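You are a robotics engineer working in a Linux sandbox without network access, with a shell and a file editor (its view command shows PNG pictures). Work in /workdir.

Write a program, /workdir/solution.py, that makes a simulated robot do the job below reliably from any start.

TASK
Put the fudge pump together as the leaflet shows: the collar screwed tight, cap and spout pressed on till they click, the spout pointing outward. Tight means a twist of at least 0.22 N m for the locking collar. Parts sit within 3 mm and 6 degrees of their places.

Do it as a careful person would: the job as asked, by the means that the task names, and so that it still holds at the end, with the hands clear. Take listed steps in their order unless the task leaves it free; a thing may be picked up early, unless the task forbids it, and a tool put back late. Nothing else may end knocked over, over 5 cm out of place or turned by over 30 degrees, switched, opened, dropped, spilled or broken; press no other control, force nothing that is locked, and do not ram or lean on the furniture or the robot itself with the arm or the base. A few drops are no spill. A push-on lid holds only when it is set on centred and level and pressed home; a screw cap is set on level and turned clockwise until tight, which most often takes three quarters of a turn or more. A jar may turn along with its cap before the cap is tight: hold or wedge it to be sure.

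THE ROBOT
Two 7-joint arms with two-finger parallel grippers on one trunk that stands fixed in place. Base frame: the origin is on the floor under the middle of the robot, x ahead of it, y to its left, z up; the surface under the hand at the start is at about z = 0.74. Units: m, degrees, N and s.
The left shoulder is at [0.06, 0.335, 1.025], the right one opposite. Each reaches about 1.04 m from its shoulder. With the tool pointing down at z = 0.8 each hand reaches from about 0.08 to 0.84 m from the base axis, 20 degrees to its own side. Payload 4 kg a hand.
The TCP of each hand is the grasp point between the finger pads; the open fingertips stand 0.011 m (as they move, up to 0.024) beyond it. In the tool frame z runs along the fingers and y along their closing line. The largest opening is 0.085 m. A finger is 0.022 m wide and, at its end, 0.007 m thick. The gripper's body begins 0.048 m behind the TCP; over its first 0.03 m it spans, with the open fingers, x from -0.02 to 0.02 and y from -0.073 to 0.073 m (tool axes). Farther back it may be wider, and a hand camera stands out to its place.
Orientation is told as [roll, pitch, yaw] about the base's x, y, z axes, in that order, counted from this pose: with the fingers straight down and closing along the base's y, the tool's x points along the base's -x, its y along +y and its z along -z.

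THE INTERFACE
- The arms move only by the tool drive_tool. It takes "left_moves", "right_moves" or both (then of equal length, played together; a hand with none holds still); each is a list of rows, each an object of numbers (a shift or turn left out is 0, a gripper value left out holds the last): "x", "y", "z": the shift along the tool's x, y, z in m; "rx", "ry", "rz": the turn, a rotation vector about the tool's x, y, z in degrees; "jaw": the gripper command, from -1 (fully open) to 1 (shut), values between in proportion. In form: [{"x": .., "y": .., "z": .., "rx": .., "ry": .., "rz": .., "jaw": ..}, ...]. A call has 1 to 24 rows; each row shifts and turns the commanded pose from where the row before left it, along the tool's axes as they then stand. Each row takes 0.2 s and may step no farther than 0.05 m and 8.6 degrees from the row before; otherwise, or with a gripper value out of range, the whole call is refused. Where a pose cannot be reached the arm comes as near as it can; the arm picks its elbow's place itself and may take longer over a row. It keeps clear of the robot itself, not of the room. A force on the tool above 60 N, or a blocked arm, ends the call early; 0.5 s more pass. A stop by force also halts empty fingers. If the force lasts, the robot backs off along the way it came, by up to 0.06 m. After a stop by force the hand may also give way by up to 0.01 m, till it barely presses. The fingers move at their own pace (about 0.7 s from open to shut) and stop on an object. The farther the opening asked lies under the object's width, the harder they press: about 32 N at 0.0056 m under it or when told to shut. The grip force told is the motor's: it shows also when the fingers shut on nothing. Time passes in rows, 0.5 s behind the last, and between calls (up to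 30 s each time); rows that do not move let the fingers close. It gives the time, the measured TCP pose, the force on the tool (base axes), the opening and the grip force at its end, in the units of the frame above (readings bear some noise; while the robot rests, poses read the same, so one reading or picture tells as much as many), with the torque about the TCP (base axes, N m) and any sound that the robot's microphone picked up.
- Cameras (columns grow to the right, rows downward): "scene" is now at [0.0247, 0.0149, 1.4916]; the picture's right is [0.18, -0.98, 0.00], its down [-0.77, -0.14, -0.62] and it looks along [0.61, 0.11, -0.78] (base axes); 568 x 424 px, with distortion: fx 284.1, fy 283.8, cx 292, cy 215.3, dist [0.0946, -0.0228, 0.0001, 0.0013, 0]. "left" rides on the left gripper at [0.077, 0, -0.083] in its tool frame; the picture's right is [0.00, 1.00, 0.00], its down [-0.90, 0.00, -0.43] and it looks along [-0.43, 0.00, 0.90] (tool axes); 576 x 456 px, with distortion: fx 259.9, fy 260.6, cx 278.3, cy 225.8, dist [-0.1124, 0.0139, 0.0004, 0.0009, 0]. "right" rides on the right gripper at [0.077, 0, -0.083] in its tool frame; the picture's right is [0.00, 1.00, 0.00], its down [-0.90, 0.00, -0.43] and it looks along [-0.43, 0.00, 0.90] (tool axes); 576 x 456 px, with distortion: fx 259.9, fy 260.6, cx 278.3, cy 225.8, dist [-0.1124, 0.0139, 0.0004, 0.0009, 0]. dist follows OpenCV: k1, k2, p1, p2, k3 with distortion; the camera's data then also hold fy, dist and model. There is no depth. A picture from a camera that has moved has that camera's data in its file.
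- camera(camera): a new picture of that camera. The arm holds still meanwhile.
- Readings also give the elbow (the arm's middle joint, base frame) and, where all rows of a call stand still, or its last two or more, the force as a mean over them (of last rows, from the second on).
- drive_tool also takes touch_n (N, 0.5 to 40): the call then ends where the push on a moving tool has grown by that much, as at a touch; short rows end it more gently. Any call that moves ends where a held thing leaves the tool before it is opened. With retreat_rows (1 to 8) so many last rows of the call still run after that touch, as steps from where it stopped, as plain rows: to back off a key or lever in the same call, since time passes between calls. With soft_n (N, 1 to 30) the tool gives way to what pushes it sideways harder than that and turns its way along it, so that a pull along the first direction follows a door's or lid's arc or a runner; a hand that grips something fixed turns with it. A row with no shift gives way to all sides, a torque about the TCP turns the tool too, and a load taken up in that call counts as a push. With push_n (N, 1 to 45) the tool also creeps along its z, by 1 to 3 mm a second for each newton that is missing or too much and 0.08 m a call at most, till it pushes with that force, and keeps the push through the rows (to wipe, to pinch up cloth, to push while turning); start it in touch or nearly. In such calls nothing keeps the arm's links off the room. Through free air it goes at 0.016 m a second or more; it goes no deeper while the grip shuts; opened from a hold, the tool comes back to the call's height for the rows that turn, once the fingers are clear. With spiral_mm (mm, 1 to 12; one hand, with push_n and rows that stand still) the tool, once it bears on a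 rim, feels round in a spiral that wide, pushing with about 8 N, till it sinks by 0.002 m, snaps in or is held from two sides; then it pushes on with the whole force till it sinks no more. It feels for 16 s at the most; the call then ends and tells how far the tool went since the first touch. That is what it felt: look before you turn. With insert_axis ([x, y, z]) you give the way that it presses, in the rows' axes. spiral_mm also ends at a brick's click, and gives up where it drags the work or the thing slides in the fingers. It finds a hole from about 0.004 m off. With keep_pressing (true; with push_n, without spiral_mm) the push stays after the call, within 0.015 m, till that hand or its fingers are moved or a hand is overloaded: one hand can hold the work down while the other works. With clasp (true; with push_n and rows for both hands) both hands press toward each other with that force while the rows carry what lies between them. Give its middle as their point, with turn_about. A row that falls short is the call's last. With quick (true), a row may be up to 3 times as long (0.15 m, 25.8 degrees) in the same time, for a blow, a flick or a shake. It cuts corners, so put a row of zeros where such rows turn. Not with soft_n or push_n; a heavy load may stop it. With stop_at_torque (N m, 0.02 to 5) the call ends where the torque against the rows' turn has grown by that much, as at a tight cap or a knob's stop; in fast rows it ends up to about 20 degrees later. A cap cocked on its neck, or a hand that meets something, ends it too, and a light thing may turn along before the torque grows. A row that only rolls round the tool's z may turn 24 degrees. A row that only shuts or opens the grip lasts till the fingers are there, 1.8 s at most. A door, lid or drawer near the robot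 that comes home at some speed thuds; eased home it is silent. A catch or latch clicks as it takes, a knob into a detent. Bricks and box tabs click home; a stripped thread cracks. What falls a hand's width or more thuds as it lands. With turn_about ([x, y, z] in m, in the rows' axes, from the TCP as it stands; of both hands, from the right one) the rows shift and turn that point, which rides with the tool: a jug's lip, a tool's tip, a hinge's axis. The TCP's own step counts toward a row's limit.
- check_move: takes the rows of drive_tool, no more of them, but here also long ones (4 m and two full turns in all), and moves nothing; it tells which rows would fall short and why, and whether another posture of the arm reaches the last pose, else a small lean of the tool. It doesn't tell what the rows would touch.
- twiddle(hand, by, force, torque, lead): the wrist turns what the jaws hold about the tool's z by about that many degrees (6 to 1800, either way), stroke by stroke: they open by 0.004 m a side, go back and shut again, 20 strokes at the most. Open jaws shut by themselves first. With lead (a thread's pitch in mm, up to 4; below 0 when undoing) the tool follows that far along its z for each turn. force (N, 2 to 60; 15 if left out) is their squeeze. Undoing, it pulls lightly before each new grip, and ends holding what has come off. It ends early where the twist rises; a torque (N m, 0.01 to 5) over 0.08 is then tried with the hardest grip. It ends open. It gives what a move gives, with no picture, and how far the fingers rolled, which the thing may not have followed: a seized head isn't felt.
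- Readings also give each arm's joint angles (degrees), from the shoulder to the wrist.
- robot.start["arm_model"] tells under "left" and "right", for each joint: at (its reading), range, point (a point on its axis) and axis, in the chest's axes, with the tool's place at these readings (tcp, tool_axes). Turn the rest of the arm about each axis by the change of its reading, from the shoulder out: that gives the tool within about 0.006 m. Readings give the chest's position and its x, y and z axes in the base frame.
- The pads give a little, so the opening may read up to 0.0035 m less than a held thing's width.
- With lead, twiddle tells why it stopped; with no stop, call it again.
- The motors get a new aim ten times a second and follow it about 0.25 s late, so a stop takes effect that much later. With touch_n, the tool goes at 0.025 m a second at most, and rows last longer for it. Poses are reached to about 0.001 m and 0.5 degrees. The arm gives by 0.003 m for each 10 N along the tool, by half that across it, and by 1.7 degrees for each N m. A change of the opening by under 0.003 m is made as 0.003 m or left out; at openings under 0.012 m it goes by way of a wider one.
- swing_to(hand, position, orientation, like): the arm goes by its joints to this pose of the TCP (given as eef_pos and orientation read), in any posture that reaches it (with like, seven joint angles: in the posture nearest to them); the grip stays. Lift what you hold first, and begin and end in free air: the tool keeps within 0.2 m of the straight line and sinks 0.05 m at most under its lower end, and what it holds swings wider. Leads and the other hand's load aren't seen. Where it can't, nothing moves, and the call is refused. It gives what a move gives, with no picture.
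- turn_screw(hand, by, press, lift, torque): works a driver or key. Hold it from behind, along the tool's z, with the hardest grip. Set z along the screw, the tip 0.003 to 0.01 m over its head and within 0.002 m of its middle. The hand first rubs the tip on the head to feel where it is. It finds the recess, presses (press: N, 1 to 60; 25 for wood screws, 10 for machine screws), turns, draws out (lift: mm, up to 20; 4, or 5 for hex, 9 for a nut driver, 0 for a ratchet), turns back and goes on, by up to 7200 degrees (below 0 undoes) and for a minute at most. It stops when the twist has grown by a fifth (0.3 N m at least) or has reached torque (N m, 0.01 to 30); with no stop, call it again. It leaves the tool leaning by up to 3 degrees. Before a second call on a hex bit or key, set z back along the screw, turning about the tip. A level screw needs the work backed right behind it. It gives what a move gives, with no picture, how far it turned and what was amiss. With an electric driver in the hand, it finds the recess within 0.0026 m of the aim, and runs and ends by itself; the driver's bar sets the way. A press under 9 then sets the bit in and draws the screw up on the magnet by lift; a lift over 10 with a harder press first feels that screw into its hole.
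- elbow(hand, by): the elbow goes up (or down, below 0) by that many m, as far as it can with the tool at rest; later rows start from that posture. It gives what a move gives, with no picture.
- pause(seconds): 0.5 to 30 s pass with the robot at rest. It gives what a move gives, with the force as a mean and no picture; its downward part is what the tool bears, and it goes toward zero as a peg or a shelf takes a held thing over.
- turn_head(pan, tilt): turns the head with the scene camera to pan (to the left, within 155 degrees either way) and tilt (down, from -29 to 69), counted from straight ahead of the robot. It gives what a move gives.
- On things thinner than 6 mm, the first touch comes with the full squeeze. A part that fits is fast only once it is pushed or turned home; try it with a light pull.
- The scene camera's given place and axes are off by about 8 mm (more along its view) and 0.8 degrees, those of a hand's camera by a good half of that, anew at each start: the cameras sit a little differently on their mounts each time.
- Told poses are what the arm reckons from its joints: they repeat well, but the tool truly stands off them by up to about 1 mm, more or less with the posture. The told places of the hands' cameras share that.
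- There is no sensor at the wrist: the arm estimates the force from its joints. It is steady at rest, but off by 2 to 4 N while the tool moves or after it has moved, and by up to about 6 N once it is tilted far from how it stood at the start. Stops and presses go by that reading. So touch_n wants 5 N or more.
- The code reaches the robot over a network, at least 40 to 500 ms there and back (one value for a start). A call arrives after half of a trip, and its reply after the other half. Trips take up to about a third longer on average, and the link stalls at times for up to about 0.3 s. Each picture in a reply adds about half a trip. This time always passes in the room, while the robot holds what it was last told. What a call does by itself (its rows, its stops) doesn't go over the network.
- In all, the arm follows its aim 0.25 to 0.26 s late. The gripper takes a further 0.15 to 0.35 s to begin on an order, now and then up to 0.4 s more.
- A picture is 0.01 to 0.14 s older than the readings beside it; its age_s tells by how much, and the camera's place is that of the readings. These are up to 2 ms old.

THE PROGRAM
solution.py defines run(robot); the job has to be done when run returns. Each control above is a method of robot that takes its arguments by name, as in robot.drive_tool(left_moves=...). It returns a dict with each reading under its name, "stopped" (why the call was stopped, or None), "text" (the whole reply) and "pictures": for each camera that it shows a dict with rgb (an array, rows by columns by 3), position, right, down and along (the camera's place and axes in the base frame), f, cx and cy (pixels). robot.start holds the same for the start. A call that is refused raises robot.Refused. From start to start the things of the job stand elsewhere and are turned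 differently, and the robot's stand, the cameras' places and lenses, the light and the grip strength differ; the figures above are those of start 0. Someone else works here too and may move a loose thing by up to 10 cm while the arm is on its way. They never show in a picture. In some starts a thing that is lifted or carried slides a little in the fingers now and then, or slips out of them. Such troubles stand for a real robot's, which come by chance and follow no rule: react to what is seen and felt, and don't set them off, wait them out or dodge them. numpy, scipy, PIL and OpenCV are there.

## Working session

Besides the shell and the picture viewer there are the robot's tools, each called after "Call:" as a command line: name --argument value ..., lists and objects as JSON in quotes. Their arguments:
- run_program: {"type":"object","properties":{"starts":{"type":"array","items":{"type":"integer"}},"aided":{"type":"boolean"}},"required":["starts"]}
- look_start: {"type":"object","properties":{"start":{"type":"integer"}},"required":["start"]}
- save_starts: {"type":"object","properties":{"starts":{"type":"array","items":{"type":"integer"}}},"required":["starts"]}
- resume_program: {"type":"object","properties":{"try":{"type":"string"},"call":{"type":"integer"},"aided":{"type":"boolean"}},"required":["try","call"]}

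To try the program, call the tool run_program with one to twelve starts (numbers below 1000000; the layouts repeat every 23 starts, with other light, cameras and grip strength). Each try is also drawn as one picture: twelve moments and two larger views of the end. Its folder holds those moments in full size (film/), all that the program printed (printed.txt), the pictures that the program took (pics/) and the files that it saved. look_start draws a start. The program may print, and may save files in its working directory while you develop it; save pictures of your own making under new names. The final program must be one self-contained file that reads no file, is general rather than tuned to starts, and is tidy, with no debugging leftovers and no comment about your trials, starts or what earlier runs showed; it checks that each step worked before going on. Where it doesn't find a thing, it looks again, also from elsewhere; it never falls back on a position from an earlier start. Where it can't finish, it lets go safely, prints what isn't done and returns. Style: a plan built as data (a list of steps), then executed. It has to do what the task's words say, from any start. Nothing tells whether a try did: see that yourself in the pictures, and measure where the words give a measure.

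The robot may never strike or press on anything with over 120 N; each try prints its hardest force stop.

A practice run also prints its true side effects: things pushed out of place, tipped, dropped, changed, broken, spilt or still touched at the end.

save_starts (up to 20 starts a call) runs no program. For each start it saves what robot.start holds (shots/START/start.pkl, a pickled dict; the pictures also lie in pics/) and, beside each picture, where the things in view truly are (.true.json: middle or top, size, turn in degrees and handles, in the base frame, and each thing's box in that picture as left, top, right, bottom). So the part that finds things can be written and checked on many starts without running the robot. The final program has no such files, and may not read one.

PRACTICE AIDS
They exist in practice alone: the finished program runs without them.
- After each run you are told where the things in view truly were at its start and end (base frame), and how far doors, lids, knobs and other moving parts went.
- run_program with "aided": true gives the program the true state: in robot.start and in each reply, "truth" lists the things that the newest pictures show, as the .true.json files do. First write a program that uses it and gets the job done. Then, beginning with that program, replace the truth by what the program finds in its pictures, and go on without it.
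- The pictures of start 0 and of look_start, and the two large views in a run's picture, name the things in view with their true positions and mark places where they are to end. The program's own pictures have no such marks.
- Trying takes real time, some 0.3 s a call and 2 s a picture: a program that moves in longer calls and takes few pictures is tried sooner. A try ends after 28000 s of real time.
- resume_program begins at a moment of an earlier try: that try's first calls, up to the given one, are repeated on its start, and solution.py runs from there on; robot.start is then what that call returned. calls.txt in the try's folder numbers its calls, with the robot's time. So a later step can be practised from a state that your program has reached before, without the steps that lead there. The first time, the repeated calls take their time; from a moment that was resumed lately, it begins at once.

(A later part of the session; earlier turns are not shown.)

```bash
                self.open_wide(arm)
                shots.append((arm.picture(), arm.pose))
            if arm.mount is MOUNT:
                arm.mount = calibrated_mount([picture for picture, _ in shots])
            views += [View(picture, tool, arm.mount, OPEN) for picture, tool in shots]
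        return views

    def pump_top(self):
        return TABLE + self.pump.shape.skin()[:, 2].max()

    def take_stock(self, *_):
        """Finds the things whose places are not known."""
        views = self.survey()
        for thing in self.scene.things:
            if thing.pose is None:
                self.scene.find(thing, views)
        if self.pump.pose is None:
            raise Setback("the pump's body is not to be seen")

    def look_round(self, thing):
        views = []
        for choice in self.planner.viewpoints(thing.place, thing):
            self.travel(choice.arm, choice.tool, choice.swivel)
            self.open_wide(choice.arm)
            views.append(choice.arm.look())
        if not views:
            raise Setback(f"there is no place from which to look at the {thing.name}")
        self.scene.update(views, [thing])
        self.views = views

    def inspect(self, thing):
        """Finds a thing anew from close by: first where it was, then further off, then anywhere."""
        for _ in range(4):
            if thing.pose is None:
                self.take_stock()
            if thing.pose is None:
                break
            self.look_round(thing)
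            if self.scene.find(thing, self.views, 0.02):
                return
            if not self.scene.find(thing, self.views, 0.15):
                thing.pose = None
        raise Setback(f"the {thing.name} is not to be seen")

    def sight_pump(self, views):
        """Corrects the pump's pose."""
        self.pump.pose[2, 3] = TABLE
        if self.scene.gone(self.pump, views):
            self.scene.find(self.pump, views, 0.13)
            raise Setback("the pump has been moved")
        self.scene.refit(self.pump, views)
        self.pump.pose = levelled(self.pump.pose)

    def sight_load(self, arm, view):
        """Corrects where the held part sits between the fingers."""
        part, pivot, views = arm.load, arm.handle.middle, [view.exclude([])]
        pose = arm.pose @ arm.held
        axes = np.c_[np.cross(arm.pose[:3, 1], pose[:3, 2]), arm.pose[:3, 1], pose[:3, 2]]
        tipping, rolling = 3 * bool(part.tilts) + 0.01, 3 * (not part.round) + 0.01
        slid = climbed(part.shape, pose[None], views, (3, 0.2, 2, 0.2, 2 * tipping, rolling),
                       np.repeat([4, 2.5, 1.5], 4), pivot, axes)[0][0]
        fits = np.array([refined(part.shape, start, views, (1.5, 0.2, 0.7, 0.2, tipping, rolling), pivot, axes)
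                         for start in (pose, slid)])
        part.pose = fits[np.argmax(likeness(part.shape, fits, views, 1.0) * (1.15, 1))]
        arm.held = inverse(arm.pose) @ part.pose

    # -- taking and leaving

    def grasp(self, choice, part, handle):
        """Comes to a handle, looks once more, and shuts the fingers on it."""
        arm, grip = choice.arm, inverse(part.pose) @ choice.tool
        self.travel(arm, backed(choice.tool, STANDOFF + 0.01), choice.swivel)
        arm.jaw(handle.width * MM + SLACK)
        view, before = arm.look(), part.pose
        if self.scene.update([view]):
            raise Setback("something has been moved")
        self.scene.refit(part, self.views + [view])
        tool = unspun(before, part.pose, handle.middle) @ grip
        arm.reach(backed(tool, 0.025))
        if arm.glide(tool, 0.005, touch_n=TOUCH + 1):
            if arm.miss(tool) > 3 * MM:
                raise Setback(f"the fingers met something on the way to the {part.name}")
            arm.glide(raised(arm.pose, 1.5 * MM))
        elif arm.miss(tool) > 0.8 * MM:
            arm.glide(tool)
        arm.jaw(0)
        if abs(arm.opening - handle.width * MM) > 3.5 * MM:
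            raise Setback(f"the fingers did not shut on the {part.name} as they should")
        held = inverse(arm.pose) @ part.pose
        held = unspun(held, frame(aligned(held[:3, 2], unit(held[:3, 2] * (1, 0, 1))) @ held[:3, :3],
                                  held[:3, 3]), handle.middle)
        held[:3, 3] += carry(inverse(arm.pose) @ part.pose, handle.middle[None])[0] * (1, 0, 1) - carry(held, handle.middle[None])[0]
        arm.load, arm.handle, arm.held = part, handle, held
        return arm

    def pick(self, part, goal):
        """Takes a part so that it can be brought to the goal, if need be by way of a free spot on the table."""
        for _ in range(3):
            self.inspect(part)
            direct = self.planner.picking(part, goal())
            found = direct or self.planner.picking(part, self.spots(part))
            if not found:
                raise Setback(f"the {part.name} cannot be grasped where it lies")
            choice, handle, part.pose = found
            arm = self.grasp(choice, part, handle)
            arm.glide(raised(arm.pose, 0.03), 0.01)
            self.check_load(arm)
            if direct:
                return arm
            self.set_down(arm)
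        raise Setback(f"the {part.name} cannot be brought to the pump")

    def check_load(self, arm):
        if abs(arm.opening - arm.handle.width * MM) > 4.5 * MM:
            raise Setback(f"the {arm.load.name} has slipped out of the fingers")

    def spots(self, part):
        """Free places on the table where a part may stand."""
        places = np.array(list(product(np.arange(0.42, 0.7, 0.04), np.arange(-0.36, 0.44, 0.04), [TABLE])))
        room = np.linalg.norm(part.shape.skin()[:, :2], axis=1).max() + 0.03
        columns = places[:, None] + np.outer((room, room + 0.04), Z)
        rims = places[:, None] + room * turn(Z, np.arange(0, 360, 30)) @ X + 0.012 * Z
        points = np.concatenate([columns, rims, (rims + places[:, None] + 0.012 * Z) / 2], 1)
        free = self.scene.clearance(np.dstack([points, np.full(points.shape[:2], 0.011)]), [part]) > 0
        costs = 5 * np.linalg.norm(places[:, :2] - (0.52, self.pump.pose[1, 3]), axis=1) + 10 * ~free
        best = np.argsort(costs)[:6]
        yaws = heading(self.pump.pose[:3, 0]) + np.arange(0, 360, 30)
        poses = shift(places[best])[:, None] @ spin(yaws)
        turned = np.abs(wrapped(np.arange(0, 360, 30))) / 60 * (not part.round)
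        return Goal(poses.reshape(-1, 4, 4), (costs[best, None] + turned).ravel(), 0.04)

    def carry_over(self, arm, goal):
        """Brings the load to where the camera sees the goal; gives the index of the pose chosen."""
        choice = self.planner.placing(arm, arm.load, arm.handle, arm.held, goal)
        if not np.isfinite(choice.cost):
            raise Setback(f"the {arm.load.name} cannot be set down as it sits in the hand")
        self.travel(arm, stood_back(raised(goal.poses[choice.index], goal.rise) @ inverse(arm.held)), choice.swivel)
        self.check_load(arm)
        return choice.index

    def set_down(self, arm):
        goal = self.spots(arm.load)
        pose = goal.poses[self.carry_over(arm, goal)]
        self.sight_load(arm, arm.look())
        arm.reach(raised(pose, goal.rise) @ inverse(arm.held), 2 * MM)
        idle = arm.upthrust()
        arm.glide(raised(pose, -4 * MM) @ inverse(arm.held), 0.003, touch_n=TOUCH)
        self.release(arm, idle)

    def release(self, arm, idle):
        arm.ease(idle)
        part, part.pose = arm.load, arm.pose @ arm.held
        arm.jaw(arm.handle.width * MM + SLACK)
        arm.load = None
        arm.glide(backed(arm.pose, STANDOFF), 0.01)

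    def recover(self):
        """After a setback: notes what the hands still hold, and takes empty hands back from whatever they are at."""
        for arm in self.arms:
            if arm.parked:
                continue
            arm.rest()
            if arm.load:
                arm.load.pose = arm.pose @ arm.held
                if abs(arm.opening - arm.handle.width * MM) <= 4.5 * MM:
                    continue
                arm.load.pose[2, 3], arm.load = TABLE, None
            if self.planner.gaps(arm, arm.joints[None])[0][0] < 0.015 or arm.pose[2, 3] < 0.8:
                arm.jaw(min(arm.opening + SLACK, OPEN))
                arm.glide(backed(arm.pose, STANDOFF), 0.01)

    # -- the steps

    def holder(self, part, seat):
        for arm in self.arms:
            if arm.load is part:
                return arm
        return self.pick(part, lambda: seat.goal(self.pump))

    def thread(self, arm, seat):
        """Lowers the load onto its seat; gives how far it stands above it, and the upthrust in free air."""
        part = arm.load
        yaw = seat.yaws[self.carry_over(arm, seat.goal(self.pump))]
        view = arm.look()
        self.sight_load(arm, view)
        if len(seat.mouths) == 1:
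            self.sight_pump([view])
        for mouth in seat.mouths:
            offset = self.rod_offset(view) if mouth == ROD_TOP and len(seat.mouths) == 1 else np.zeros(3)
            arm.reach(shift(offset) @ seat.pose(self.pump, mouth + 9, yaw) @ inverse(arm.held))
            self.check_load(arm)
            above = arm.look()
            self.sight_load(arm, above)
            if mouth != seat.mouths[0]:
                self.pump.pose = levelled(refined(self.pump.shape, self.pump.pose, [above.exclude([])],
                                                  (1, 1, 0.2, 0.01, 0.01, 1), self.pump.pivot))
            arm.reach(shift(offset) @ seat.pose(self.pump, mouth + 4, yaw) @ inverse(arm.held), 0.4 * MM)
        idle, end = arm.upthrust(), seat.pose(self.pump, seat.end, yaw) @ inverse(arm.held)
        arm.glide(end if seat.drops else raised(end, -5 * MM), 0.003, touch_n=TOUCH)
        if arm.pose[2, 3] - end[2, 3] > 3 * MM and part.round:
            arm.feel()
        if seat.click and arm.pose[2, 3] - end[2, 3] < 5 * MM:
            arm.glide(raised(arm.pose, -seat.click * MM), 0.0015, touch_n=seat.click)
        return arm.pose[2, 3] - end[2, 3], idle

    def rod_offset(self, view):
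        """How far the top of the plunger's rod stands beside the barrel's axis."""
        top = self.pump.pose @ shift(np.array([BARREL, 0, ROD_TOP]) * MM)
        fit = climbed(ROD, top[None], [view], (1.5, 1.5, 0, 0, 0, 0), (2, 2, 1.5, 1, 1), np.zeros(3))[0][0]
        return (refined(ROD, fit, [view], (1, 1, 0.2, 0.5, 0.5, 0.01), np.zeros(3)) - top)[:3, 3] * (1, 1, 0)

    def put(self, part, seat, arm=None):
        """Sets a part on its seat and leaves it there."""
        arm = arm or self.holder(part, seat)
        arm.sounds = ""
        short, idle = self.thread(arm, seat)
        if short > 3 * MM or seat.click and not arm.sounds:
            arm.ease(idle)
            arm.glide(raised(arm.pose, seat.goal(self.pump).rise - short), 0.008)
            raise Setback(f"the {part.name} stopped {short / MM:.1f} mm short of its seat")
        self.release(arm, idle)
        return arm

    def join(self, part, seat):
        """From now on the part counts as a piece of the pump."""
        if not seat.drops:
            self.pump.shape = Shape().join(self.pump.shape, np.eye(4)).join(
                part.shape, shift(np.array([seat.x, 0, seat.home]) * MM))
        self.scene.things.remove(part)

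    def fit(self, part, seat):
        self.put(part, seat)
        self.join(part, seat)

    def drop_ball(self, ball, seats):
        """The fingers tell which of the two balls it is."""
        arm = self.holder(ball, seats[0])
        seat = seats[int(arm.opening < ball.handles[0].width * MM)]
        self.put(ball, seat, arm)
        self.join(ball, seat)

    def tighten(self, collar, seat):
        """Screws the collar down, bearing on it so that the body cannot turn along."""
        handle, stroke = collar.handles[0], 120
        opening, yaws = handle.width * MM + 6 * MM, np.arange(0.0, 360, 15)
        grip = backed(frame(leaning(0, 0), (handle.span[0] + 1) * MM * Z), fingertip(opening))
        stations = [seat.pose(self.pump, seat.end, yaws - turned) @ grip for turned in (0, stroke / 2, stroke)]
        costs = self.planner.crowding(stations[0], opening, [collar])
        choice = cheapest([option for arm in self.arms
                           for option in self.planner.options(arm, [raised(stations[0], 0.025), *stations], costs)])
        if not np.isfinite(choice.cost):
            raise Setback("the collar cannot be reached from above")
        arm, height = choice.arm, seat.end
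        self.travel(arm, choice.tool, choice.swivel)
        self.sight_pump([arm.look()])
        arm.jaw(opening)
        idle, stops = arm.upthrust(), 0
        for _ in range(18):
            tool = seat.pose(self.pump, height, yaws[choice.index]) @ grip
            arm.reach(tool)
            arm.jaw(0)
            if abs(arm.opening - handle.width * MM) > 3.5 * MM:
                raise Setback("the fingers did not shut on the collar")
            stop = arm.orbit(seat.pose(self.pump, 0)[:3, 3], -stroke, 5.1, push_n=20, stop_at_torque=0.3)
            height += (arm.pose[2, 3] - tool[2, 3]) / MM
            arm.ease(idle)
            arm.jaw(opening)
            stops = stops + 1 if stop else 0
            if stops == 2:
                break
            height = min(height, seat.end)
        arm.glide(raised(arm.pose, 0.025), 0.01)
        if stops < 2:
            raise Setback("the collar does not come tight")
        self.join(collar, seat)

    def click_spout(self, spout, seat):
        """Turns the spout outward on its tube, and presses it home."""
        for _ in range(3):
            self.look_round(spout)
            self.sight_pump(self.views)
            centre = seat.pose(self.pump, seat.end)
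            starts = unspun(spout.pose, centre, np.zeros(3)) @ spin(np.arange(-30.0, 31, 10))
            fits, scores = climbed(spout.shape, starts, self.scene.only(spout, self.views), (1, 1, 1, 0, 0, 4),
                                   np.repeat([2.5, 1.5, 1], 3), np.zeros(3))
            if scores.max() < spout.sure:
                raise Setback("the spout is not on its tube")
            off = wrapped(heading(fits[scores.argmax()][:3, 0]) - heading(centre[:3, 0]))
            spout.pose = centre @ spin(off)
            along, side, lean = np.array(list(product((7, 20, 32), (0, 180), (0, 15, 30, -15)))).T
            grips = backed(frame(leaning(side, lean), np.c_[along, 0 * along, 0 * along + 57] * MM), 0.013)
            stations = [centre @ spin(off * share) @ grips for share in (1, 0.5, 0)]
            costs = (along > 7) * 5 + np.abs(lean) / 15 + sum(
                self.planner.crowding(station, 12 * MM + SLACK, [spout]) for station in stations)
            choice = cheapest([option for arm in self.arms for option in self.planner.options(
                arm, [backed(stations[0], STANDOFF), *stations], costs)])
            if not np.isfinite(choice.cost):
                raise Setback("the spout cannot be reached from above")
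            arm, tool = choice.arm, stations[0][choice.index]
            self.travel(arm, choice.tool, choice.swivel)
            arm.jaw(12 * MM + SLACK)
            arm.reach(tool, step=0.006, touch_n=TOUCH + 3)
            idle = arm.upthrust()
            arm.jaw(0)
            if abs(arm.opening - 12 * MM) > 3 * MM:
                raise Setback("the fingers did not shut on the spout")
            arm.orbit(centre[:3, 3], -off)
            arm.sounds = ""
            if along[choice.index] == 7:
                arm.glide(raised(arm.pose, -0.035), 0.0015, touch_n=30)
                arm.ease(idle)
            clicked = bool(arm.sounds)
            arm.jaw(12 * MM + SLACK)
            arm.glide(backed(arm.pose, STANDOFF), 0.01)
            spout.pose = centre
            if clicked:
                return self.join(spout, seat)
        raise Setback("the spout does not click")

    def stand_clear(self, *_):
        for arm in self.arms:
            if arm.load:
                self.set_down(arm)
        for arm in self.arms:
            self.park(arm)
E
cat > src/60_plan.py <<'E'
# ---------------------------------------------------------------- the plan

BARREL, TUBE = -12, 34
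NECK_TOP, TUBE_TOP, ROD_TOP = 116, 114, 190
ROD = Shape(spacing=2).drum(-30, -1.5, 5.8, rims=(1,))


def inventory():
    """The things on the table, in the order in which they are searched for: the plainest to see first."""
    ring = dict(shape=RING, anchor=(0, 0, 7), tilts=(30, 90), sure=0.3, flips=True,
                handles=(Handle(25.7, (0, 14), (1.5, 3, 5), 35),))
    ball = dict(shape=BALL, anchor=(0, 0, 8), grid=2.5, sure=0.35, handles=(Handle(15.8, (6, 9), (1.5, 3, 4.5), 0),))
    return [
        Thing("leaflet", LEAFLET, (20, 0, 40), rolls=120, grid=6, facing=30),
        Thing("small board", SMALL_BOARD, (0, 0, 8), rolls=60, grid=7),
        Thing("large board", LARGE_BOARD, (0, 0, 8), rolls=60, grid=7),
        Thing("body", BODY, (BARREL, 0, NECK_TOP), rolls=24, grid=5),
        Thing("cover", COVER, (-54.5, 0, 12), (9,), rolls=36, grid=5, round=False,
              handles=(Handle(14.8, (3, 19), (5, 7), 12, -54.5, (0, 180)),)),
        Thing("first ring", **ring),
        Thing("second ring", **ring),
        Thing("cap", CAP, (0, 0, 23), (70, 180), sure=0.3, handles=(Handle(37.1, (18, 28), (10, 13), 35),)),
        Thing("collar", COLLAR, (0, 0, 25), (10,), grid=4, handles=(Handle(39.2, (20, 34), (21, 23), 35),)),
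        Thing("plunger", PLUNGER, (0, 0, 9), (96,), handles=(Handle(11.5, (70, 116), (75, 92), 35),)),
        Thing("spout", SPOUT, (0, 0, 10), (98, -98), rolls=45, round=False,
              handles=(Handle(28.8, (1, 21), (3, 6), 82), Handle(11.9, (22, 50), (25,), 82))),
        Thing("spring", SPRING, (0, 0, 25), (90,), rolls=3, sure=0.28, flips=True,
              handles=(Handle(33.1, (25, 50), (30, 34), 35),)),
        Thing("first ball", **ball),
        Thing("second ball", **ball),
    ]


def plan():
    """The leaflet's steps: what is to be done, how, with which part, and where that part goes."""
    valves = (Seat(BARREL, 15, (NECK_TOP,), NECK_TOP + 1, drops=True), Seat(TUBE, 94, (TUBE_TOP,), TUBE_TOP + 1, drops=True))
    collar = Seat(BARREL, 104, (ROD_TOP,), 110)
    spout = Seat(TUBE, 104, (TUBE_TOP,), 105.5, yaws=tuple(range(-105, 106, 15)), yaw_cost=0.01)
    return [
        ("find the parts", Job.take_stock, None, None),
        ("drop one valve ball in", Job.drop_ball, "first ball", valves),
        ("drop the other valve ball in", Job.drop_ball, "second ball", valves),
        ("put the spring in", Job.fit, "spring", Seat(BARREL, 22, (NECK_TOP,), 91, drops=True)),
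        ("put the plunger in", Job.fit, "plunger", Seat(BARREL, 72, (NECK_TOP,))),
        ("put the cover on", Job.fit, "cover", Seat(BARREL + 6.5, 100, (ROD_TOP, NECK_TOP), yaws=(0,))),
        ("set the collar on", Job.put, "collar", collar),
        ("screw the collar tight", Job.tighten, "collar", collar),
        ("put the first ring on", Job.fit, "first ring", Seat(BARREL, 138, (ROD_TOP,))),
        ("put the second ring on", Job.fit, "second ring", Seat(BARREL, 152, (ROD_TOP,))),
        ("press the cap on", Job.fit, "cap", Seat(BARREL, 176, (ROD_TOP,), click=16)),
        ("set the spout on", Job.put, "spout", spout),
        ("turn the spout outward and press it on", Job.click_spout, "spout", spout),
    ]


def attempt(job, step, tries=6):
    """Carries a step out, trying again after setbacks; tells whether it is done."""
    what, action, part, seat = step
    for count in range(tries):
        try:
            job.planner.whim = 0.7 * count
            if count:
                job.recover()
            action(job, job.scene.named.get(part), seat)
            return True
        except Setback as setback:
            print(f"{what}: {setback}")
    return False


def run(robot):
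    job, steps = Job(robot, inventory()), plan()
    while steps and attempt(job, steps[0]):
        steps.pop(0)
    if not attempt(job, ("take the hands away", Job.stand_clear, None, None), 3):
        print("The hands could not be taken away.")
    print("Not done: " + "; ".join(step[0] for step in steps) if steps else "The pump is put together.")
E
cat > dev/devtail.py <<'E'


# ======== development only
import pickle as _pk, time as _tm
np.set_printoptions(precision=1, suppress=True, linewidth=250)
_LOG=[]; _TXT=open('trace.txt','w'); _ST={'step':'','truth':{},'n':0,'job':None}
def _say(*a):
    print(*a,file=_TXT,flush=True)
def _truth(r):
    for t in r.get('truth') or []: _ST['truth'][t['name']]=t
_call=Arm.call
def _c(self,control,**a):
    _ST['n']+=1
    try: s=_call(self,control,**a)
    except Setback as e: _say('  REFUSED',str(e)[:300]); raise
    r=self.reply; h=self.side; m=a.get(h+'_moves'); ex={k:v for k,v in a.items() if k not in(h+'_moves','hand','position','orientation','like','seconds','insert_axis')}
    if control!='pause' or r.get('heard'):
        _say(f"  {_ST['n']} t{r['time']:.0f} {h[0]} {control[:5]}",len(m) if m else '',('jaw' if m and 'jaw' in m[0] else ''),ex or '',self.pose[:3,3]*1000,'F',self.read('contact_force'),'Mz %.2f'%self.read('moment')[2],'w %.1f'%(self.opening*1000),(s or '')[:90],r.get('heard') or '',self.joints.round().astype(int) if control=='swing_to' else '')
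    return s
Arm.call=_c
def _pic(self):
    self.rest(); _ST['n']+=1
    r=self.robot.camera(camera=self.side); p=r['pictures'][self.side]; _truth(r)
    q=dict(p); q['rgb']=cv2.imencode('.png',p['rgb'])[1]
    job=_ST['job']
    e=dict(n=_ST['n'],step=_ST['step'],side=self.side,pic=q,tool=self.pose,mount=self.mount,w=self.opening,truth=r.get('truth'),load=self.load and self.load.name,held=self.held,poses={t.name:None if t.pose is None else t.pose.copy() for t in job.scene.things})
    with open('looks.pkl','ab') as f: _pk.dump(e,f)
    _say(f"  {_ST['n']} picture"); return p
Arm.picture=_pic
_TN={'body':'pump body','cover':'pump cover','cap':'plunger cap','collar':'locking collar','plunger':'pump plunger','spout':'pump spout','spring':'pump spring','small board':'small drying board','large board':'large drying board'}
def _err(th,pose=None):
    pose=th.pose if pose is None else pose
    ts=[t for t in _ST['last'] if t['name']==_TN.get(th.name) or ('ball' in th.name and 'ball' in t['name']) or (th.name.endswith(' ring') and 'portion' in t['name'])] if _ST.get('last') else []
    if pose is None or not ts: return 'at %s'%(None if pose is None else pose[:3,3]*1000)
    def d(t): return (carry(pose,np.array([(.024,0,.035) if 'spout' in t['name'] else (0,0,.008) if 'ball' in t['name'] else (0,0,t['size'][2]/2)]))[0]-t['centre'])*1000
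    t=min(ts,key=lambda t:np.linalg.norm(d(t)))
    return f"err {d(t)} tilt {tilt(pose):.1f}/{t['tilt']}"+('' if th.round and th.name!='body' else f" yaw {wrapped(heading(pose[:3,0])-t['yaw']):.1f}")
_tr=_truth
def _truth(r):
    if r.get('truth'):
        keep=[t for t in _ST.get('last',[]) if t['name'] not in [u['name'] for u in r['truth']]]
        _ST['last']=r['truth']+keep
_se=searched
def searched(thing,views,area,floor):
    t=_tm.time(); p,s=_se(thing,views,area,floor); _say(f' searched {thing.name} {len(views)}v {np.ptp(area,axis=0)[0]:.2f} score {s:.2f}',_err(thing,p) if p is not None else None,f'{_tm.time()-t:.1f}s'); return p,s
def _wrap(cls,name,after):
    f=getattr(cls,name)
    def g(self,*a,**k):
        t=_tm.time(); r=f(self,*a,**k); x=after(self,r,*a,**k)
        if x: _say(' '+name,x,f'{_tm.time()-t:.1f}s' if cls is Planner else '')
        return r
    setattr(cls,name,g)
_wrap(Scene,'refit',lambda s,r,th,v:f'{th.name} {_err(th)}')
_wrap(Scene,'gone',lambda s,r,th,v:r and th.name)
_wrap(Job,'sight_load',lambda s,r,arm,v:f'{arm.load.name} {_err(arm.load)} like {likeness(arm.load.shape,arm.load.pose[None],[v],1.)[0]:.2f} held {arm.held[:3,3]*1000} {np.degrees(np.arctan2(arm.held[0,2],-arm.held[2,2])):.1f}')
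_wrap(Job,'rod_offset',lambda s,r,v:f"{r*1000} {_err(s.scene.named['plunger'],shift(r/2)@s.pump.pose@shift((-.012,0,.072)))}")
_wrap(Job,'thread',lambda s,r,arm,seat:f'short {r[0]*1000:.1f}')
_wrap(Planner,'picking',lambda s,r,p,g:'NONE' if not r else f'{p.name} {r[0].arm.side} cost {r[0].cost:.1f} swivel {r[0].swivel} w {r[1].width} lean {np.degrees(np.arctan2((inverse(r[0].tool)@r[2])[0,2],-(inverse(r[0].tool)@r[2])[2,2])):.0f} bearing {heading(r[0].tool[:3,0]+r[0].tool[:3,2]):.0f}')
_att=attempt
def attempt(job,step,tries=6):
    _ST['job']=job; _ST['step']=step[0]; _say('==',step[0],_ST['n'])
    with open('states.pkl','ab') as f: _pk.dump(dict(n=_ST['n'],step=step[0],poses={t.name:t.pose for t in job.scene.things},mounts=[a.mount for a in job.arms],parked=[a.parked for a in job.arms]),f)
    if STOP and step[0].startswith(STOP): raise SystemExit
    return _att(job,step,min(tries,TRIES))
_init=Setback.__init__
def _si(self,m): _say(' SETBACK',m[:200]); _init(self,m)
Setback.__init__=_si
_run=run
def run(robot):
    try:
        if RESUME: return _resume(robot)
        _run(robot)
    except SystemExit: pass
def _resume(robot):
    job,steps=Job(robot,inventory()),plan(); st=RESUME; _ST['n']=st['n']
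    while steps[0][0]!=st['step']:
        w,a,p,s=steps.pop(0)
        if p and p not in st['poses'] and job.scene.named[p] in job.scene.things: job.join(job.scene.named[p],s[0] if isinstance(s,tuple) else s)
    for t in job.scene.things: t.pose=None if st['poses'][t.name] is None else np.array(st['poses'][t.name])
    for a,m,p in zip(job.arms,st['mounts'],st['parked']): a.mount=np.array(m); a.parked=p
    while steps and attempt(job,steps[0]): steps.pop(0)
    attempt(job,("take the hands away",Job.stand_clear,None,None),3); print('left',len(steps))
E
cat > dev/build.py <<'E'
import glob,sys,pickle,numpy as np
# build.py [final] | [STOP=..] [TRIES=..] [RESUME=run:step-prefix]
s='\n\n\n'.join(open(f).read().strip('\n') for f in sorted(glob.glob('/workdir/src/*.py')))+'\n'
o=dict(a.split('=',1) for a in sys.argv[1:] if '=' in a)
def stream(f):
    with open(f,'rb') as h:
        while True:
            try: yield pickle.load(h)
            except EOFError: return
if 'final' not in sys.argv:
    R=None
    if 'RESUME' in o:
        run,pre=o['RESUME'].split(':'); R=[x for x in stream(f'/workdir/runs/{run}/states.pkl') if x['step'].startswith(pre)][0]
        R['poses']={k:None if v is None else v.tolist() for k,v in R['poses'].items()}; R['mounts']=[m.tolist() for m in R['mounts']]; print('resume at call',R['n'])
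    s+=open('/workdir/dev/devtail.py').read()+f"\nSTOP={o.get('STOP','')!r}\nTRIES={o.get('TRIES',6)}\nRESUME={R!r}\n"
open('/workdir/solution.py','w').write(s); compile(s,'solution.py','exec'); print(s.count('\n'),'lines')
E
python dev/build.py STOP="drop one"; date
```

```text
1624 lines
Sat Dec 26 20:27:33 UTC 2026
```

```bash
cd /workdir && wc -l src/* dev/*.py && cat src/00_geometry.py src/10_shapes.py
```

```text
    93 src/00_geometry.py
   212 src/10_shapes.py
   211 src/20_vision.py
   186 src/25_search.py
   191 src/30_arm.py
   152 src/40_planning.py
   408 src/50_job.py
    77 src/60_plan.py
    16 dev/build.py
     7 dev/crop.py
    82 dev/devtail.py
    13 dev/e1.py
    11 dev/e10.py
    26 dev/e2.py
    32 dev/e3.py
    22 dev/e4.py
    25 dev/e5.py
     8 dev/e6.py
    35 dev/e7.py
    20 dev/e8.py
    14 dev/e9.py
    71 dev/gripcal.py
    80 dev/kin.py
    59 dev/lib0.py
    60 dev/lib1.py
    61 dev/load.py
    10 dev/m1.py
    36 dev/m2.py
    23 dev/m3.py
    74 dev/meas.py
    17 dev/mont.py
    34 dev/s1.py
     9 dev/sumr.py
  2375 total
from dataclasses import dataclass, field
from itertools import product

import cv2
import numpy as np
from scipy.spatial.transform import Rotation

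X, Y, Z = np.eye(3)
MM = 0.001
TABLE = 0.740
BOARD = 8 * MM
OPEN = 85 * MM


# ---------------------------------------------------------------- geometry

def turn(axis, angle):
    """Rotation matrices about unit axes, by angles in degrees."""
    vector = np.asarray(axis, float) * np.asarray(angle, float)[..., None]
    return Rotation.from_rotvec(vector.reshape(-1, 3), degrees=True).as_matrix().reshape(vector.shape + (3,))


def frame(rotation=np.eye(3), place=(0, 0, 0)):
    """4 x 4 poses from rotations and places."""
    rotation, place = np.asarray(rotation, float), np.asarray(place, float)
    pose = np.zeros(np.broadcast_shapes(rotation.shape[:-2], place.shape[:-1]) + (4, 4))
    pose[..., :3, :3], pose[..., :3, 3], pose[..., 3, 3] = rotation, place, 1
    return pose


def shift(by):
    return frame(place=by)


def spin(angle):
    return frame(turn(Z, angle))


def inverse(pose):
    return np.linalg.inv(pose)


def carry(pose, points):
    """Points (n x 3) taken along by one pose or by a stack of poses."""
    return points @ np.swapaxes(pose[..., :3, :3], -1, -2) + pose[..., None, :3, 3]


def unit(vectors):
    return vectors / (np.linalg.norm(vectors, axis=-1, keepdims=True) + 1e-12)


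def tilt(pose):
    """Angle between a pose's z and the vertical."""
    return np.degrees(np.arccos(np.clip(pose[..., 2, 2], -1, 1)))


def heading(vector):
    return np.degrees(np.arctan2(vector[..., 1], vector[..., 0]))


def wrapped(angle):
    return (angle + 180) % 360 - 180


def aligned(source, target):
    """The least rotation that takes one unit vector to another."""
    axis = np.cross(source, target)
    size = np.linalg.norm(axis)
    return turn(axis / size if size > 1e-9 else X, np.degrees(np.arctan2(size, source @ target)))


def levelled(pose):
    return frame(aligned(pose[:3, 2], Z) @ pose[:3, :3], pose[:3, 3])


def nudged(pose, step, pivot):
    """Poses shifted by step[:3] and turned by the rotation vector step[3:] about their own point pivot."""
    rotation = turn(step[..., 3:], np.degrees(1)) @ pose[..., :3, :3]
    return frame(rotation, pose[..., :3, 3] + step[..., :3] + (pose[..., :3, :3] - rotation) @ pivot)


def leaning(bearing, lean):
    """Tool axes with the camera's side toward bearing and the fingers swung that way from straight down."""
    return turn(Z, bearing) @ turn(Y, -np.asarray(lean, float)) @ np.diag([1.0, -1, -1])


def spread(count):
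    """Directions spread evenly over the sphere, from the top down."""
    k = np.arange(count) + 0.5
    z = 1 - 2 * k / count
    return np.c_[np.sqrt(1 - z * z) * np.cos(2.39996 * k), np.sqrt(1 - z * z) * np.sin(2.39996 * k), z]


# ---------------------------------------------------------------- what the things look like

class Shape:
    """Solids and visible edges of a rigid thing in its own frame. The builders take millimetres.

    An edge sample is a point, a tangent and a radius: with a radius, the edge is the outline of a round
    surface about that point and tangent, and so moves with the viewpoint.
    """
    SIGHTS = spread(400)

    def __init__(self, colour="plain", spacing=3.0, sparkle=0.0):
        self.colour, self.spacing, self.sparkle = colour, spacing, sparkle
        self.edges = np.zeros((0, 7))
        self.solids = []
        self.sketches = {}

    def _samples(self, points, tangents, radius=0.0):
        tangents = np.broadcast_to(unit(np.asarray(tangents, float)), points.shape)
        for signed in {radius, -radius}:
            self.edges = np.r_[self.edges, np.c_[points * MM, tangents, np.full(len(points), signed * MM)]]
        return self

    def _solid(self, kind, centre, half, rotation=np.eye(3)):
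        self.solids.append((kind, frame(rotation, np.multiply(centre, MM)), np.multiply(half, MM)))
        return self

    def line(self, a, b, radius=0.0):
        a, b = np.asarray(a, float), np.asarray(b, float)
        count = max(1, round(np.linalg.norm(b - a) / self.spacing))
        return self._samples(a + np.outer((np.arange(count) + 0.5) / count, b - a), b - a, radius)

    def rim(self, z, radius, x=0, y=0, wire=0.0):
        spokes = turn(Z, np.linspace(0, 360, max(16, round(6.3 * radius / self.spacing)), endpoint=False)) @ X
        return self._samples(spokes * radius + (x, y, z), np.cross(Z, spokes), wire)

    def drum(self, low, high, radius, x=0, y=0, rims=(0, 1)):
        for end in rims:
            self.rim((low, high)[end], radius, x, y)
        return self.pipe([(x, y, low), (x, y, high)], radius)

    def pipe(self, path, radius):
        path = np.asarray(path, float)
        for a, b in zip(path, path[1:]):
            self._solid("drum", (a + b) / 2, (radius, radius, np.linalg.norm(b - a) / 2), aligned(Z, unit(b - a)))
            self.line(a, b, radius)
        return self

    def ball(self, radius):
        """A mirror ball: its outline, and that of the lamps' glint in its upper half."""
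        self._samples(np.tile(Z * radius, (20, 1)), spread(40)[:20], radius)
        self._samples(np.tile(Z * radius * 1.4, (10, 1)), spread(20)[:10], radius * 0.4)
        return self._solid("ball", Z * radius, (radius,) * 3)

    def coil(self, height, radius, wire, turns):
        wound = np.linspace(0, turns, 24 * turns)
        rise = np.interp(wound, [0.75, turns - 0.75], [wire, height - wire])
        path = turn(Z, 360 * wound) @ X * radius + np.outer(rise, Z)
        self._samples(path, np.gradient(path, axis=0))
        return self._solid("cage", Z * height / 2, (radius + wire, radius + wire, height / 2))

    def block(self, x, y, z):
        corners = [(x[0], y[0], z[1]), (x[1], y[0], z[1]), (x[1], y[1], z[1]), (x[0], y[1], z[1])]
        for a, b in zip(corners, corners[1:] + corners[:1]):
            self.line(a, b)
        return self._solid("block", np.mean([x, y, z], 1), np.ptp([x, y, z], axis=1) / 2)

    def join(self, other, pose):
        moved = np.c_[carry(pose, other.edges[:, :3]), other.edges[:, 3:6] @ pose[:3, :3].T, other.edges[:, 6]]
        self.edges = np.r_[self.edges, moved]
        self.solids += [(kind, pose @ place, half) for kind, place, half in other.solids]
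        return self

    def hulls(self):
        """Points on the surface of each solid."""
        circle = turn(Z, np.arange(0, 360, 22.5)) @ X
        forms = {"block": np.array(list(product(np.linspace(-1, 1, 7), repeat=3))), "ball": spread(40)}
        return [carry(place, forms.get(kind, np.r_[circle - Z, circle, circle + Z]) * half)
                for kind, place, half in self.solids]

    def skin(self):
        return np.concatenate(self.hulls())

    def hides(self, points, eye):
        """Which points lie behind this shape's round solids for an eye."""
        hidden = np.zeros(len(points), bool)
        for kind, place, half in self.solids:
            if kind == "drum":
                start = (points - place[:3, 3]) @ place[:3, :3]
                way = (eye - points) @ place[:3, :3] + 1e-12
                radius, reach = half[0] - 0.4 * MM, half[2] - 0.2 * MM
                a, b = (way[:, :2] ** 2).sum(1), (start[:, :2] * way[:, :2]).sum(1)
                square = b * b - a * ((start[:, :2] ** 2).sum(1) - radius ** 2)
                root = np.sqrt(np.maximum(square, 0))
                ends = np.sort([(-reach - start[:, 2]) / way[:, 2], (reach - start[:, 2]) / way[:, 2]], axis=0)
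                entry = np.maximum(np.maximum((-b - root) / a, ends[0]), 0)
                hidden |= (square > 0) & (entry < np.minimum((root - b) / a, ends[1]))
        return hidden

    def outline(self, eye):
        """Points and tangents of the edges that an eye sees."""
        points, tangents, radius = self.edges[:, :3], self.edges[:, 3:6], self.edges[:, 6:]
        sight = eye - points
        across = sight - tangents * (sight * tangents).sum(1, keepdims=True)
        sine = np.minimum(np.abs(radius) / (np.linalg.norm(across, axis=1, keepdims=True) + 1e-9), 1)
        across = unit(across)
        points = points + np.abs(radius) * sine * across + radius * np.sqrt(1 - sine ** 2) * np.cross(tangents, across)
        seen = ~self.hides(points, eye) & (np.abs((unit(sight) * tangents).sum(1)) < 0.95)
        return points[seen], tangents[seen]

    def sketch(self, eyes, count):
        """For each eye, so many samples of the outline from the nearest stock viewpoint."""
        middle = self.edges[:, :3].mean(0)
        sights, which = np.unique(np.argmax((eyes - middle).astype("f") @ self.SIGHTS.T.astype("f"), 1),
                                  return_inverse=True)
        for sight in sights:
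            if (sight, count) not in self.sketches:
                samples = np.hstack(self.outline(middle + 0.25 * self.SIGHTS[sight]))
                self.sketches[sight, count] = samples[np.linspace(0, len(samples) - 1, count).astype(int)].astype("f")
        return np.array([self.sketches[sight, count] for sight in sights])[which]

    def distance(self, points):
        """Signed distance from points to the solids."""
        least = np.full(points.shape[:-1], np.inf)
        for kind, place, half in self.solids:
            local = np.abs((points - place[:3, 3]) @ place[:3, :3])
            if kind == "block":
                beyond = local - half
            elif kind == "ball":
                beyond = np.linalg.norm(local, axis=-1, keepdims=True) - half[0]
            else:
                beyond = np.stack([np.hypot(local[..., 0], local[..., 1]) - half[0], local[..., 2] - half[2]], -1)
            least = np.minimum(least, np.linalg.norm(np.maximum(beyond, 0), axis=-1) + np.minimum(beyond.max(-1), 0))
        return least


def leaflet_shape():
    """A tent card: x runs from the middle of its front foot to the back."""
    sheet = Shape(spacing=10).block((0, 300), (-210, 210), (-2, 0)).line((99, -202, 0), (99, 202, 0))
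    for column, low, high in ((-202, 8, 290), (-101, 99, 290), (-51, 8, 99), (0, 99, 290), (101, 8, 290), (202, 8, 290)):
        sheet.line((low, column, 0), (high, column, 0))
    return Shape().join(sheet, frame(turn(Y, -62)))._solid("block", (167, 0, 132), (2, 210, 135), turn(Y, -11))


def board_shape(length, width, ribs, studs):
    board = Shape("teal", 8).block((-length / 2, length / 2), (-width / 2, width / 2), (0, 8))
    for x, y, height in ribs:
        board.block(x, y, (8, height))
    for x, y, radius, height in studs:
        board.drum(8, height, radius, x, y, rims=(1,))
    return board


BODY = (Shape(spacing=4).drum(0, 8, 58).drum(8, 96, 21.7, -12, rims=()).drum(96, 100, 27.4, -12)
        .drum(100, 116, 22.2, -12, rims=(1,)).rim(116, 17.4, -12).drum(8, 114, 10.5, 34, rims=(1,)).rim(114, 7.5, 34))
BALL = Shape(sparkle=1).ball(8)
SPRING = Shape(sparkle=0.5).coil(50, 15.7, 1.1, 7)
PLUNGER = Shape().drum(0, 18, 16.9).drum(18, 116.5, 5.8, rims=(1,))
COVER = Shape(spacing=5).drum(0, 3, 70, rims=(1,)).rim(3, 22.6, -6.5).rim(3, 11, 39.5).drum(3, 19, 7.3, -54.5)
COLLAR = Shape().drum(0, 19.5, 26.6).drum(19.5, 34, 19.5, rims=(1,)).rim(34, 6.7)
RING = Shape("yellow").drum(0, 14, 13).rim(14, 6.5).rim(0, 6.5)
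CAP = Shape("dark").drum(0, 17.5, 11.3, rims=(0,)).drum(17.5, 28.5, 18.6)
SPOUT = (Shape().drum(0, 21, 14.5).rim(0, 11.3).rim(11, 14.5)
         .pipe([(0, 0, 21), (0, 0, 52), (3.5, 0, 58.7), (10, 0, 62), (42, 0, 63.3), (50, 0, 59.5), (56, 0, 42)], 5.9))
SMALL_BOARD = board_shape(220, 160, [((78, 82), (34, 50), 64)],
                          [(-76, 38, 18, 13), (-8, 42, 4, 15), (46, 42, 9.5, 17), (-72, -48, 9, 14.5),
                           (-24, -48, 7.5, 14.5), (26, -49, 4, 15), (76, -49, 4, 15)])
LARGE_BOARD = board_shape(230, 170, [((-81, -3), (32, 40), 16), ((-81, -3), (-40, -32), 16)],
                          [(75, 43, 22, 22), (75, -43, 10, 20)])
LEAFLET = leaflet_shape()


def fingertip(opening):
    """How far the fingertips stand beyond the TCP."""
    return np.interp(opening, [0, 0.02, 0.04, 0.06, OPEN], [0.0241, 0.0242, 0.0225, 0.0189, 0.011])


def hand_pieces(opening):
    """Points on each convex piece of the gripper in the tool frame; the two pads come first."""
    y, tip = opening / 2 / MM, fingertip(opening) / MM
    bend = np.interp(opening, [0, OPEN], [0, 1])
    knee = np.array([54 + 9 * bend, -62 - 22 * bend])
    profiles = [(11, [(y, tip), (y + 7, tip), (y + 13, tip - 37), (y, tip - 37)]),
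                (13.5, [(y + 1, tip - 37), (y + 15, tip - 33), (y + 32, tip - 49), (y + 24, tip - 59)]),
                (19.5, [(y + 1, tip - 41), (y + 14, tip - 41), (20, -79), (6, -73)]),
                (13.5, [(y + 19, tip - 48), (y + 32, tip - 49), knee + (8, 0), knee - (8, 4)]),
                (20, [(0, -48), (24, -48), (37, -78), (0, -78)])]
    pieces = []
    for half, corners in profiles:
        corners = np.array(corners, float)
        spacing = 12 if pieces else 6
        ring = np.concatenate([np.linspace(a, b, int(np.linalg.norm(b - a) / spacing) + 1, endpoint=False)
                               for a, b in zip(corners, np.roll(corners, -1, 0))])
        side = np.array([(x, *point) for x in np.linspace(-half, half, 3 if pieces else 5) for point in ring]) * MM
        pieces += [side, side * (1, -1, 1)]
    return pieces


def hand_spheres(opening):
    """Spheres (centre and radius) that stand for the gripper, its camera and the wrist, with their safety margins."""
    fingers = [np.c_[piece, np.full(len(piece), MM if k < 2 else 2.5 * MM)]
               for k, piece in enumerate(hand_pieces(opening))]
    wrist = [(0, 0, -110, 42), (0, 0, -150, 47), (0, 0, -200, 50), (0, 0, -255, 52), (77, 12, -94, 24),
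             (77, -12, -94, 24), (45, 0, -108, 26), (55, 0, -160, 30), (-48, 0, -112, 26)]
    return np.concatenate(fingers + [np.array(wrist) * MM])


def placed(poses, spheres):
    """Spheres taken along by a stack of poses."""
    centres = carry(poses, spheres[:, :3])
    return np.concatenate([centres, np.broadcast_to(spheres[:, 3:], centres.shape[:-1] + (1,))], -1)
```

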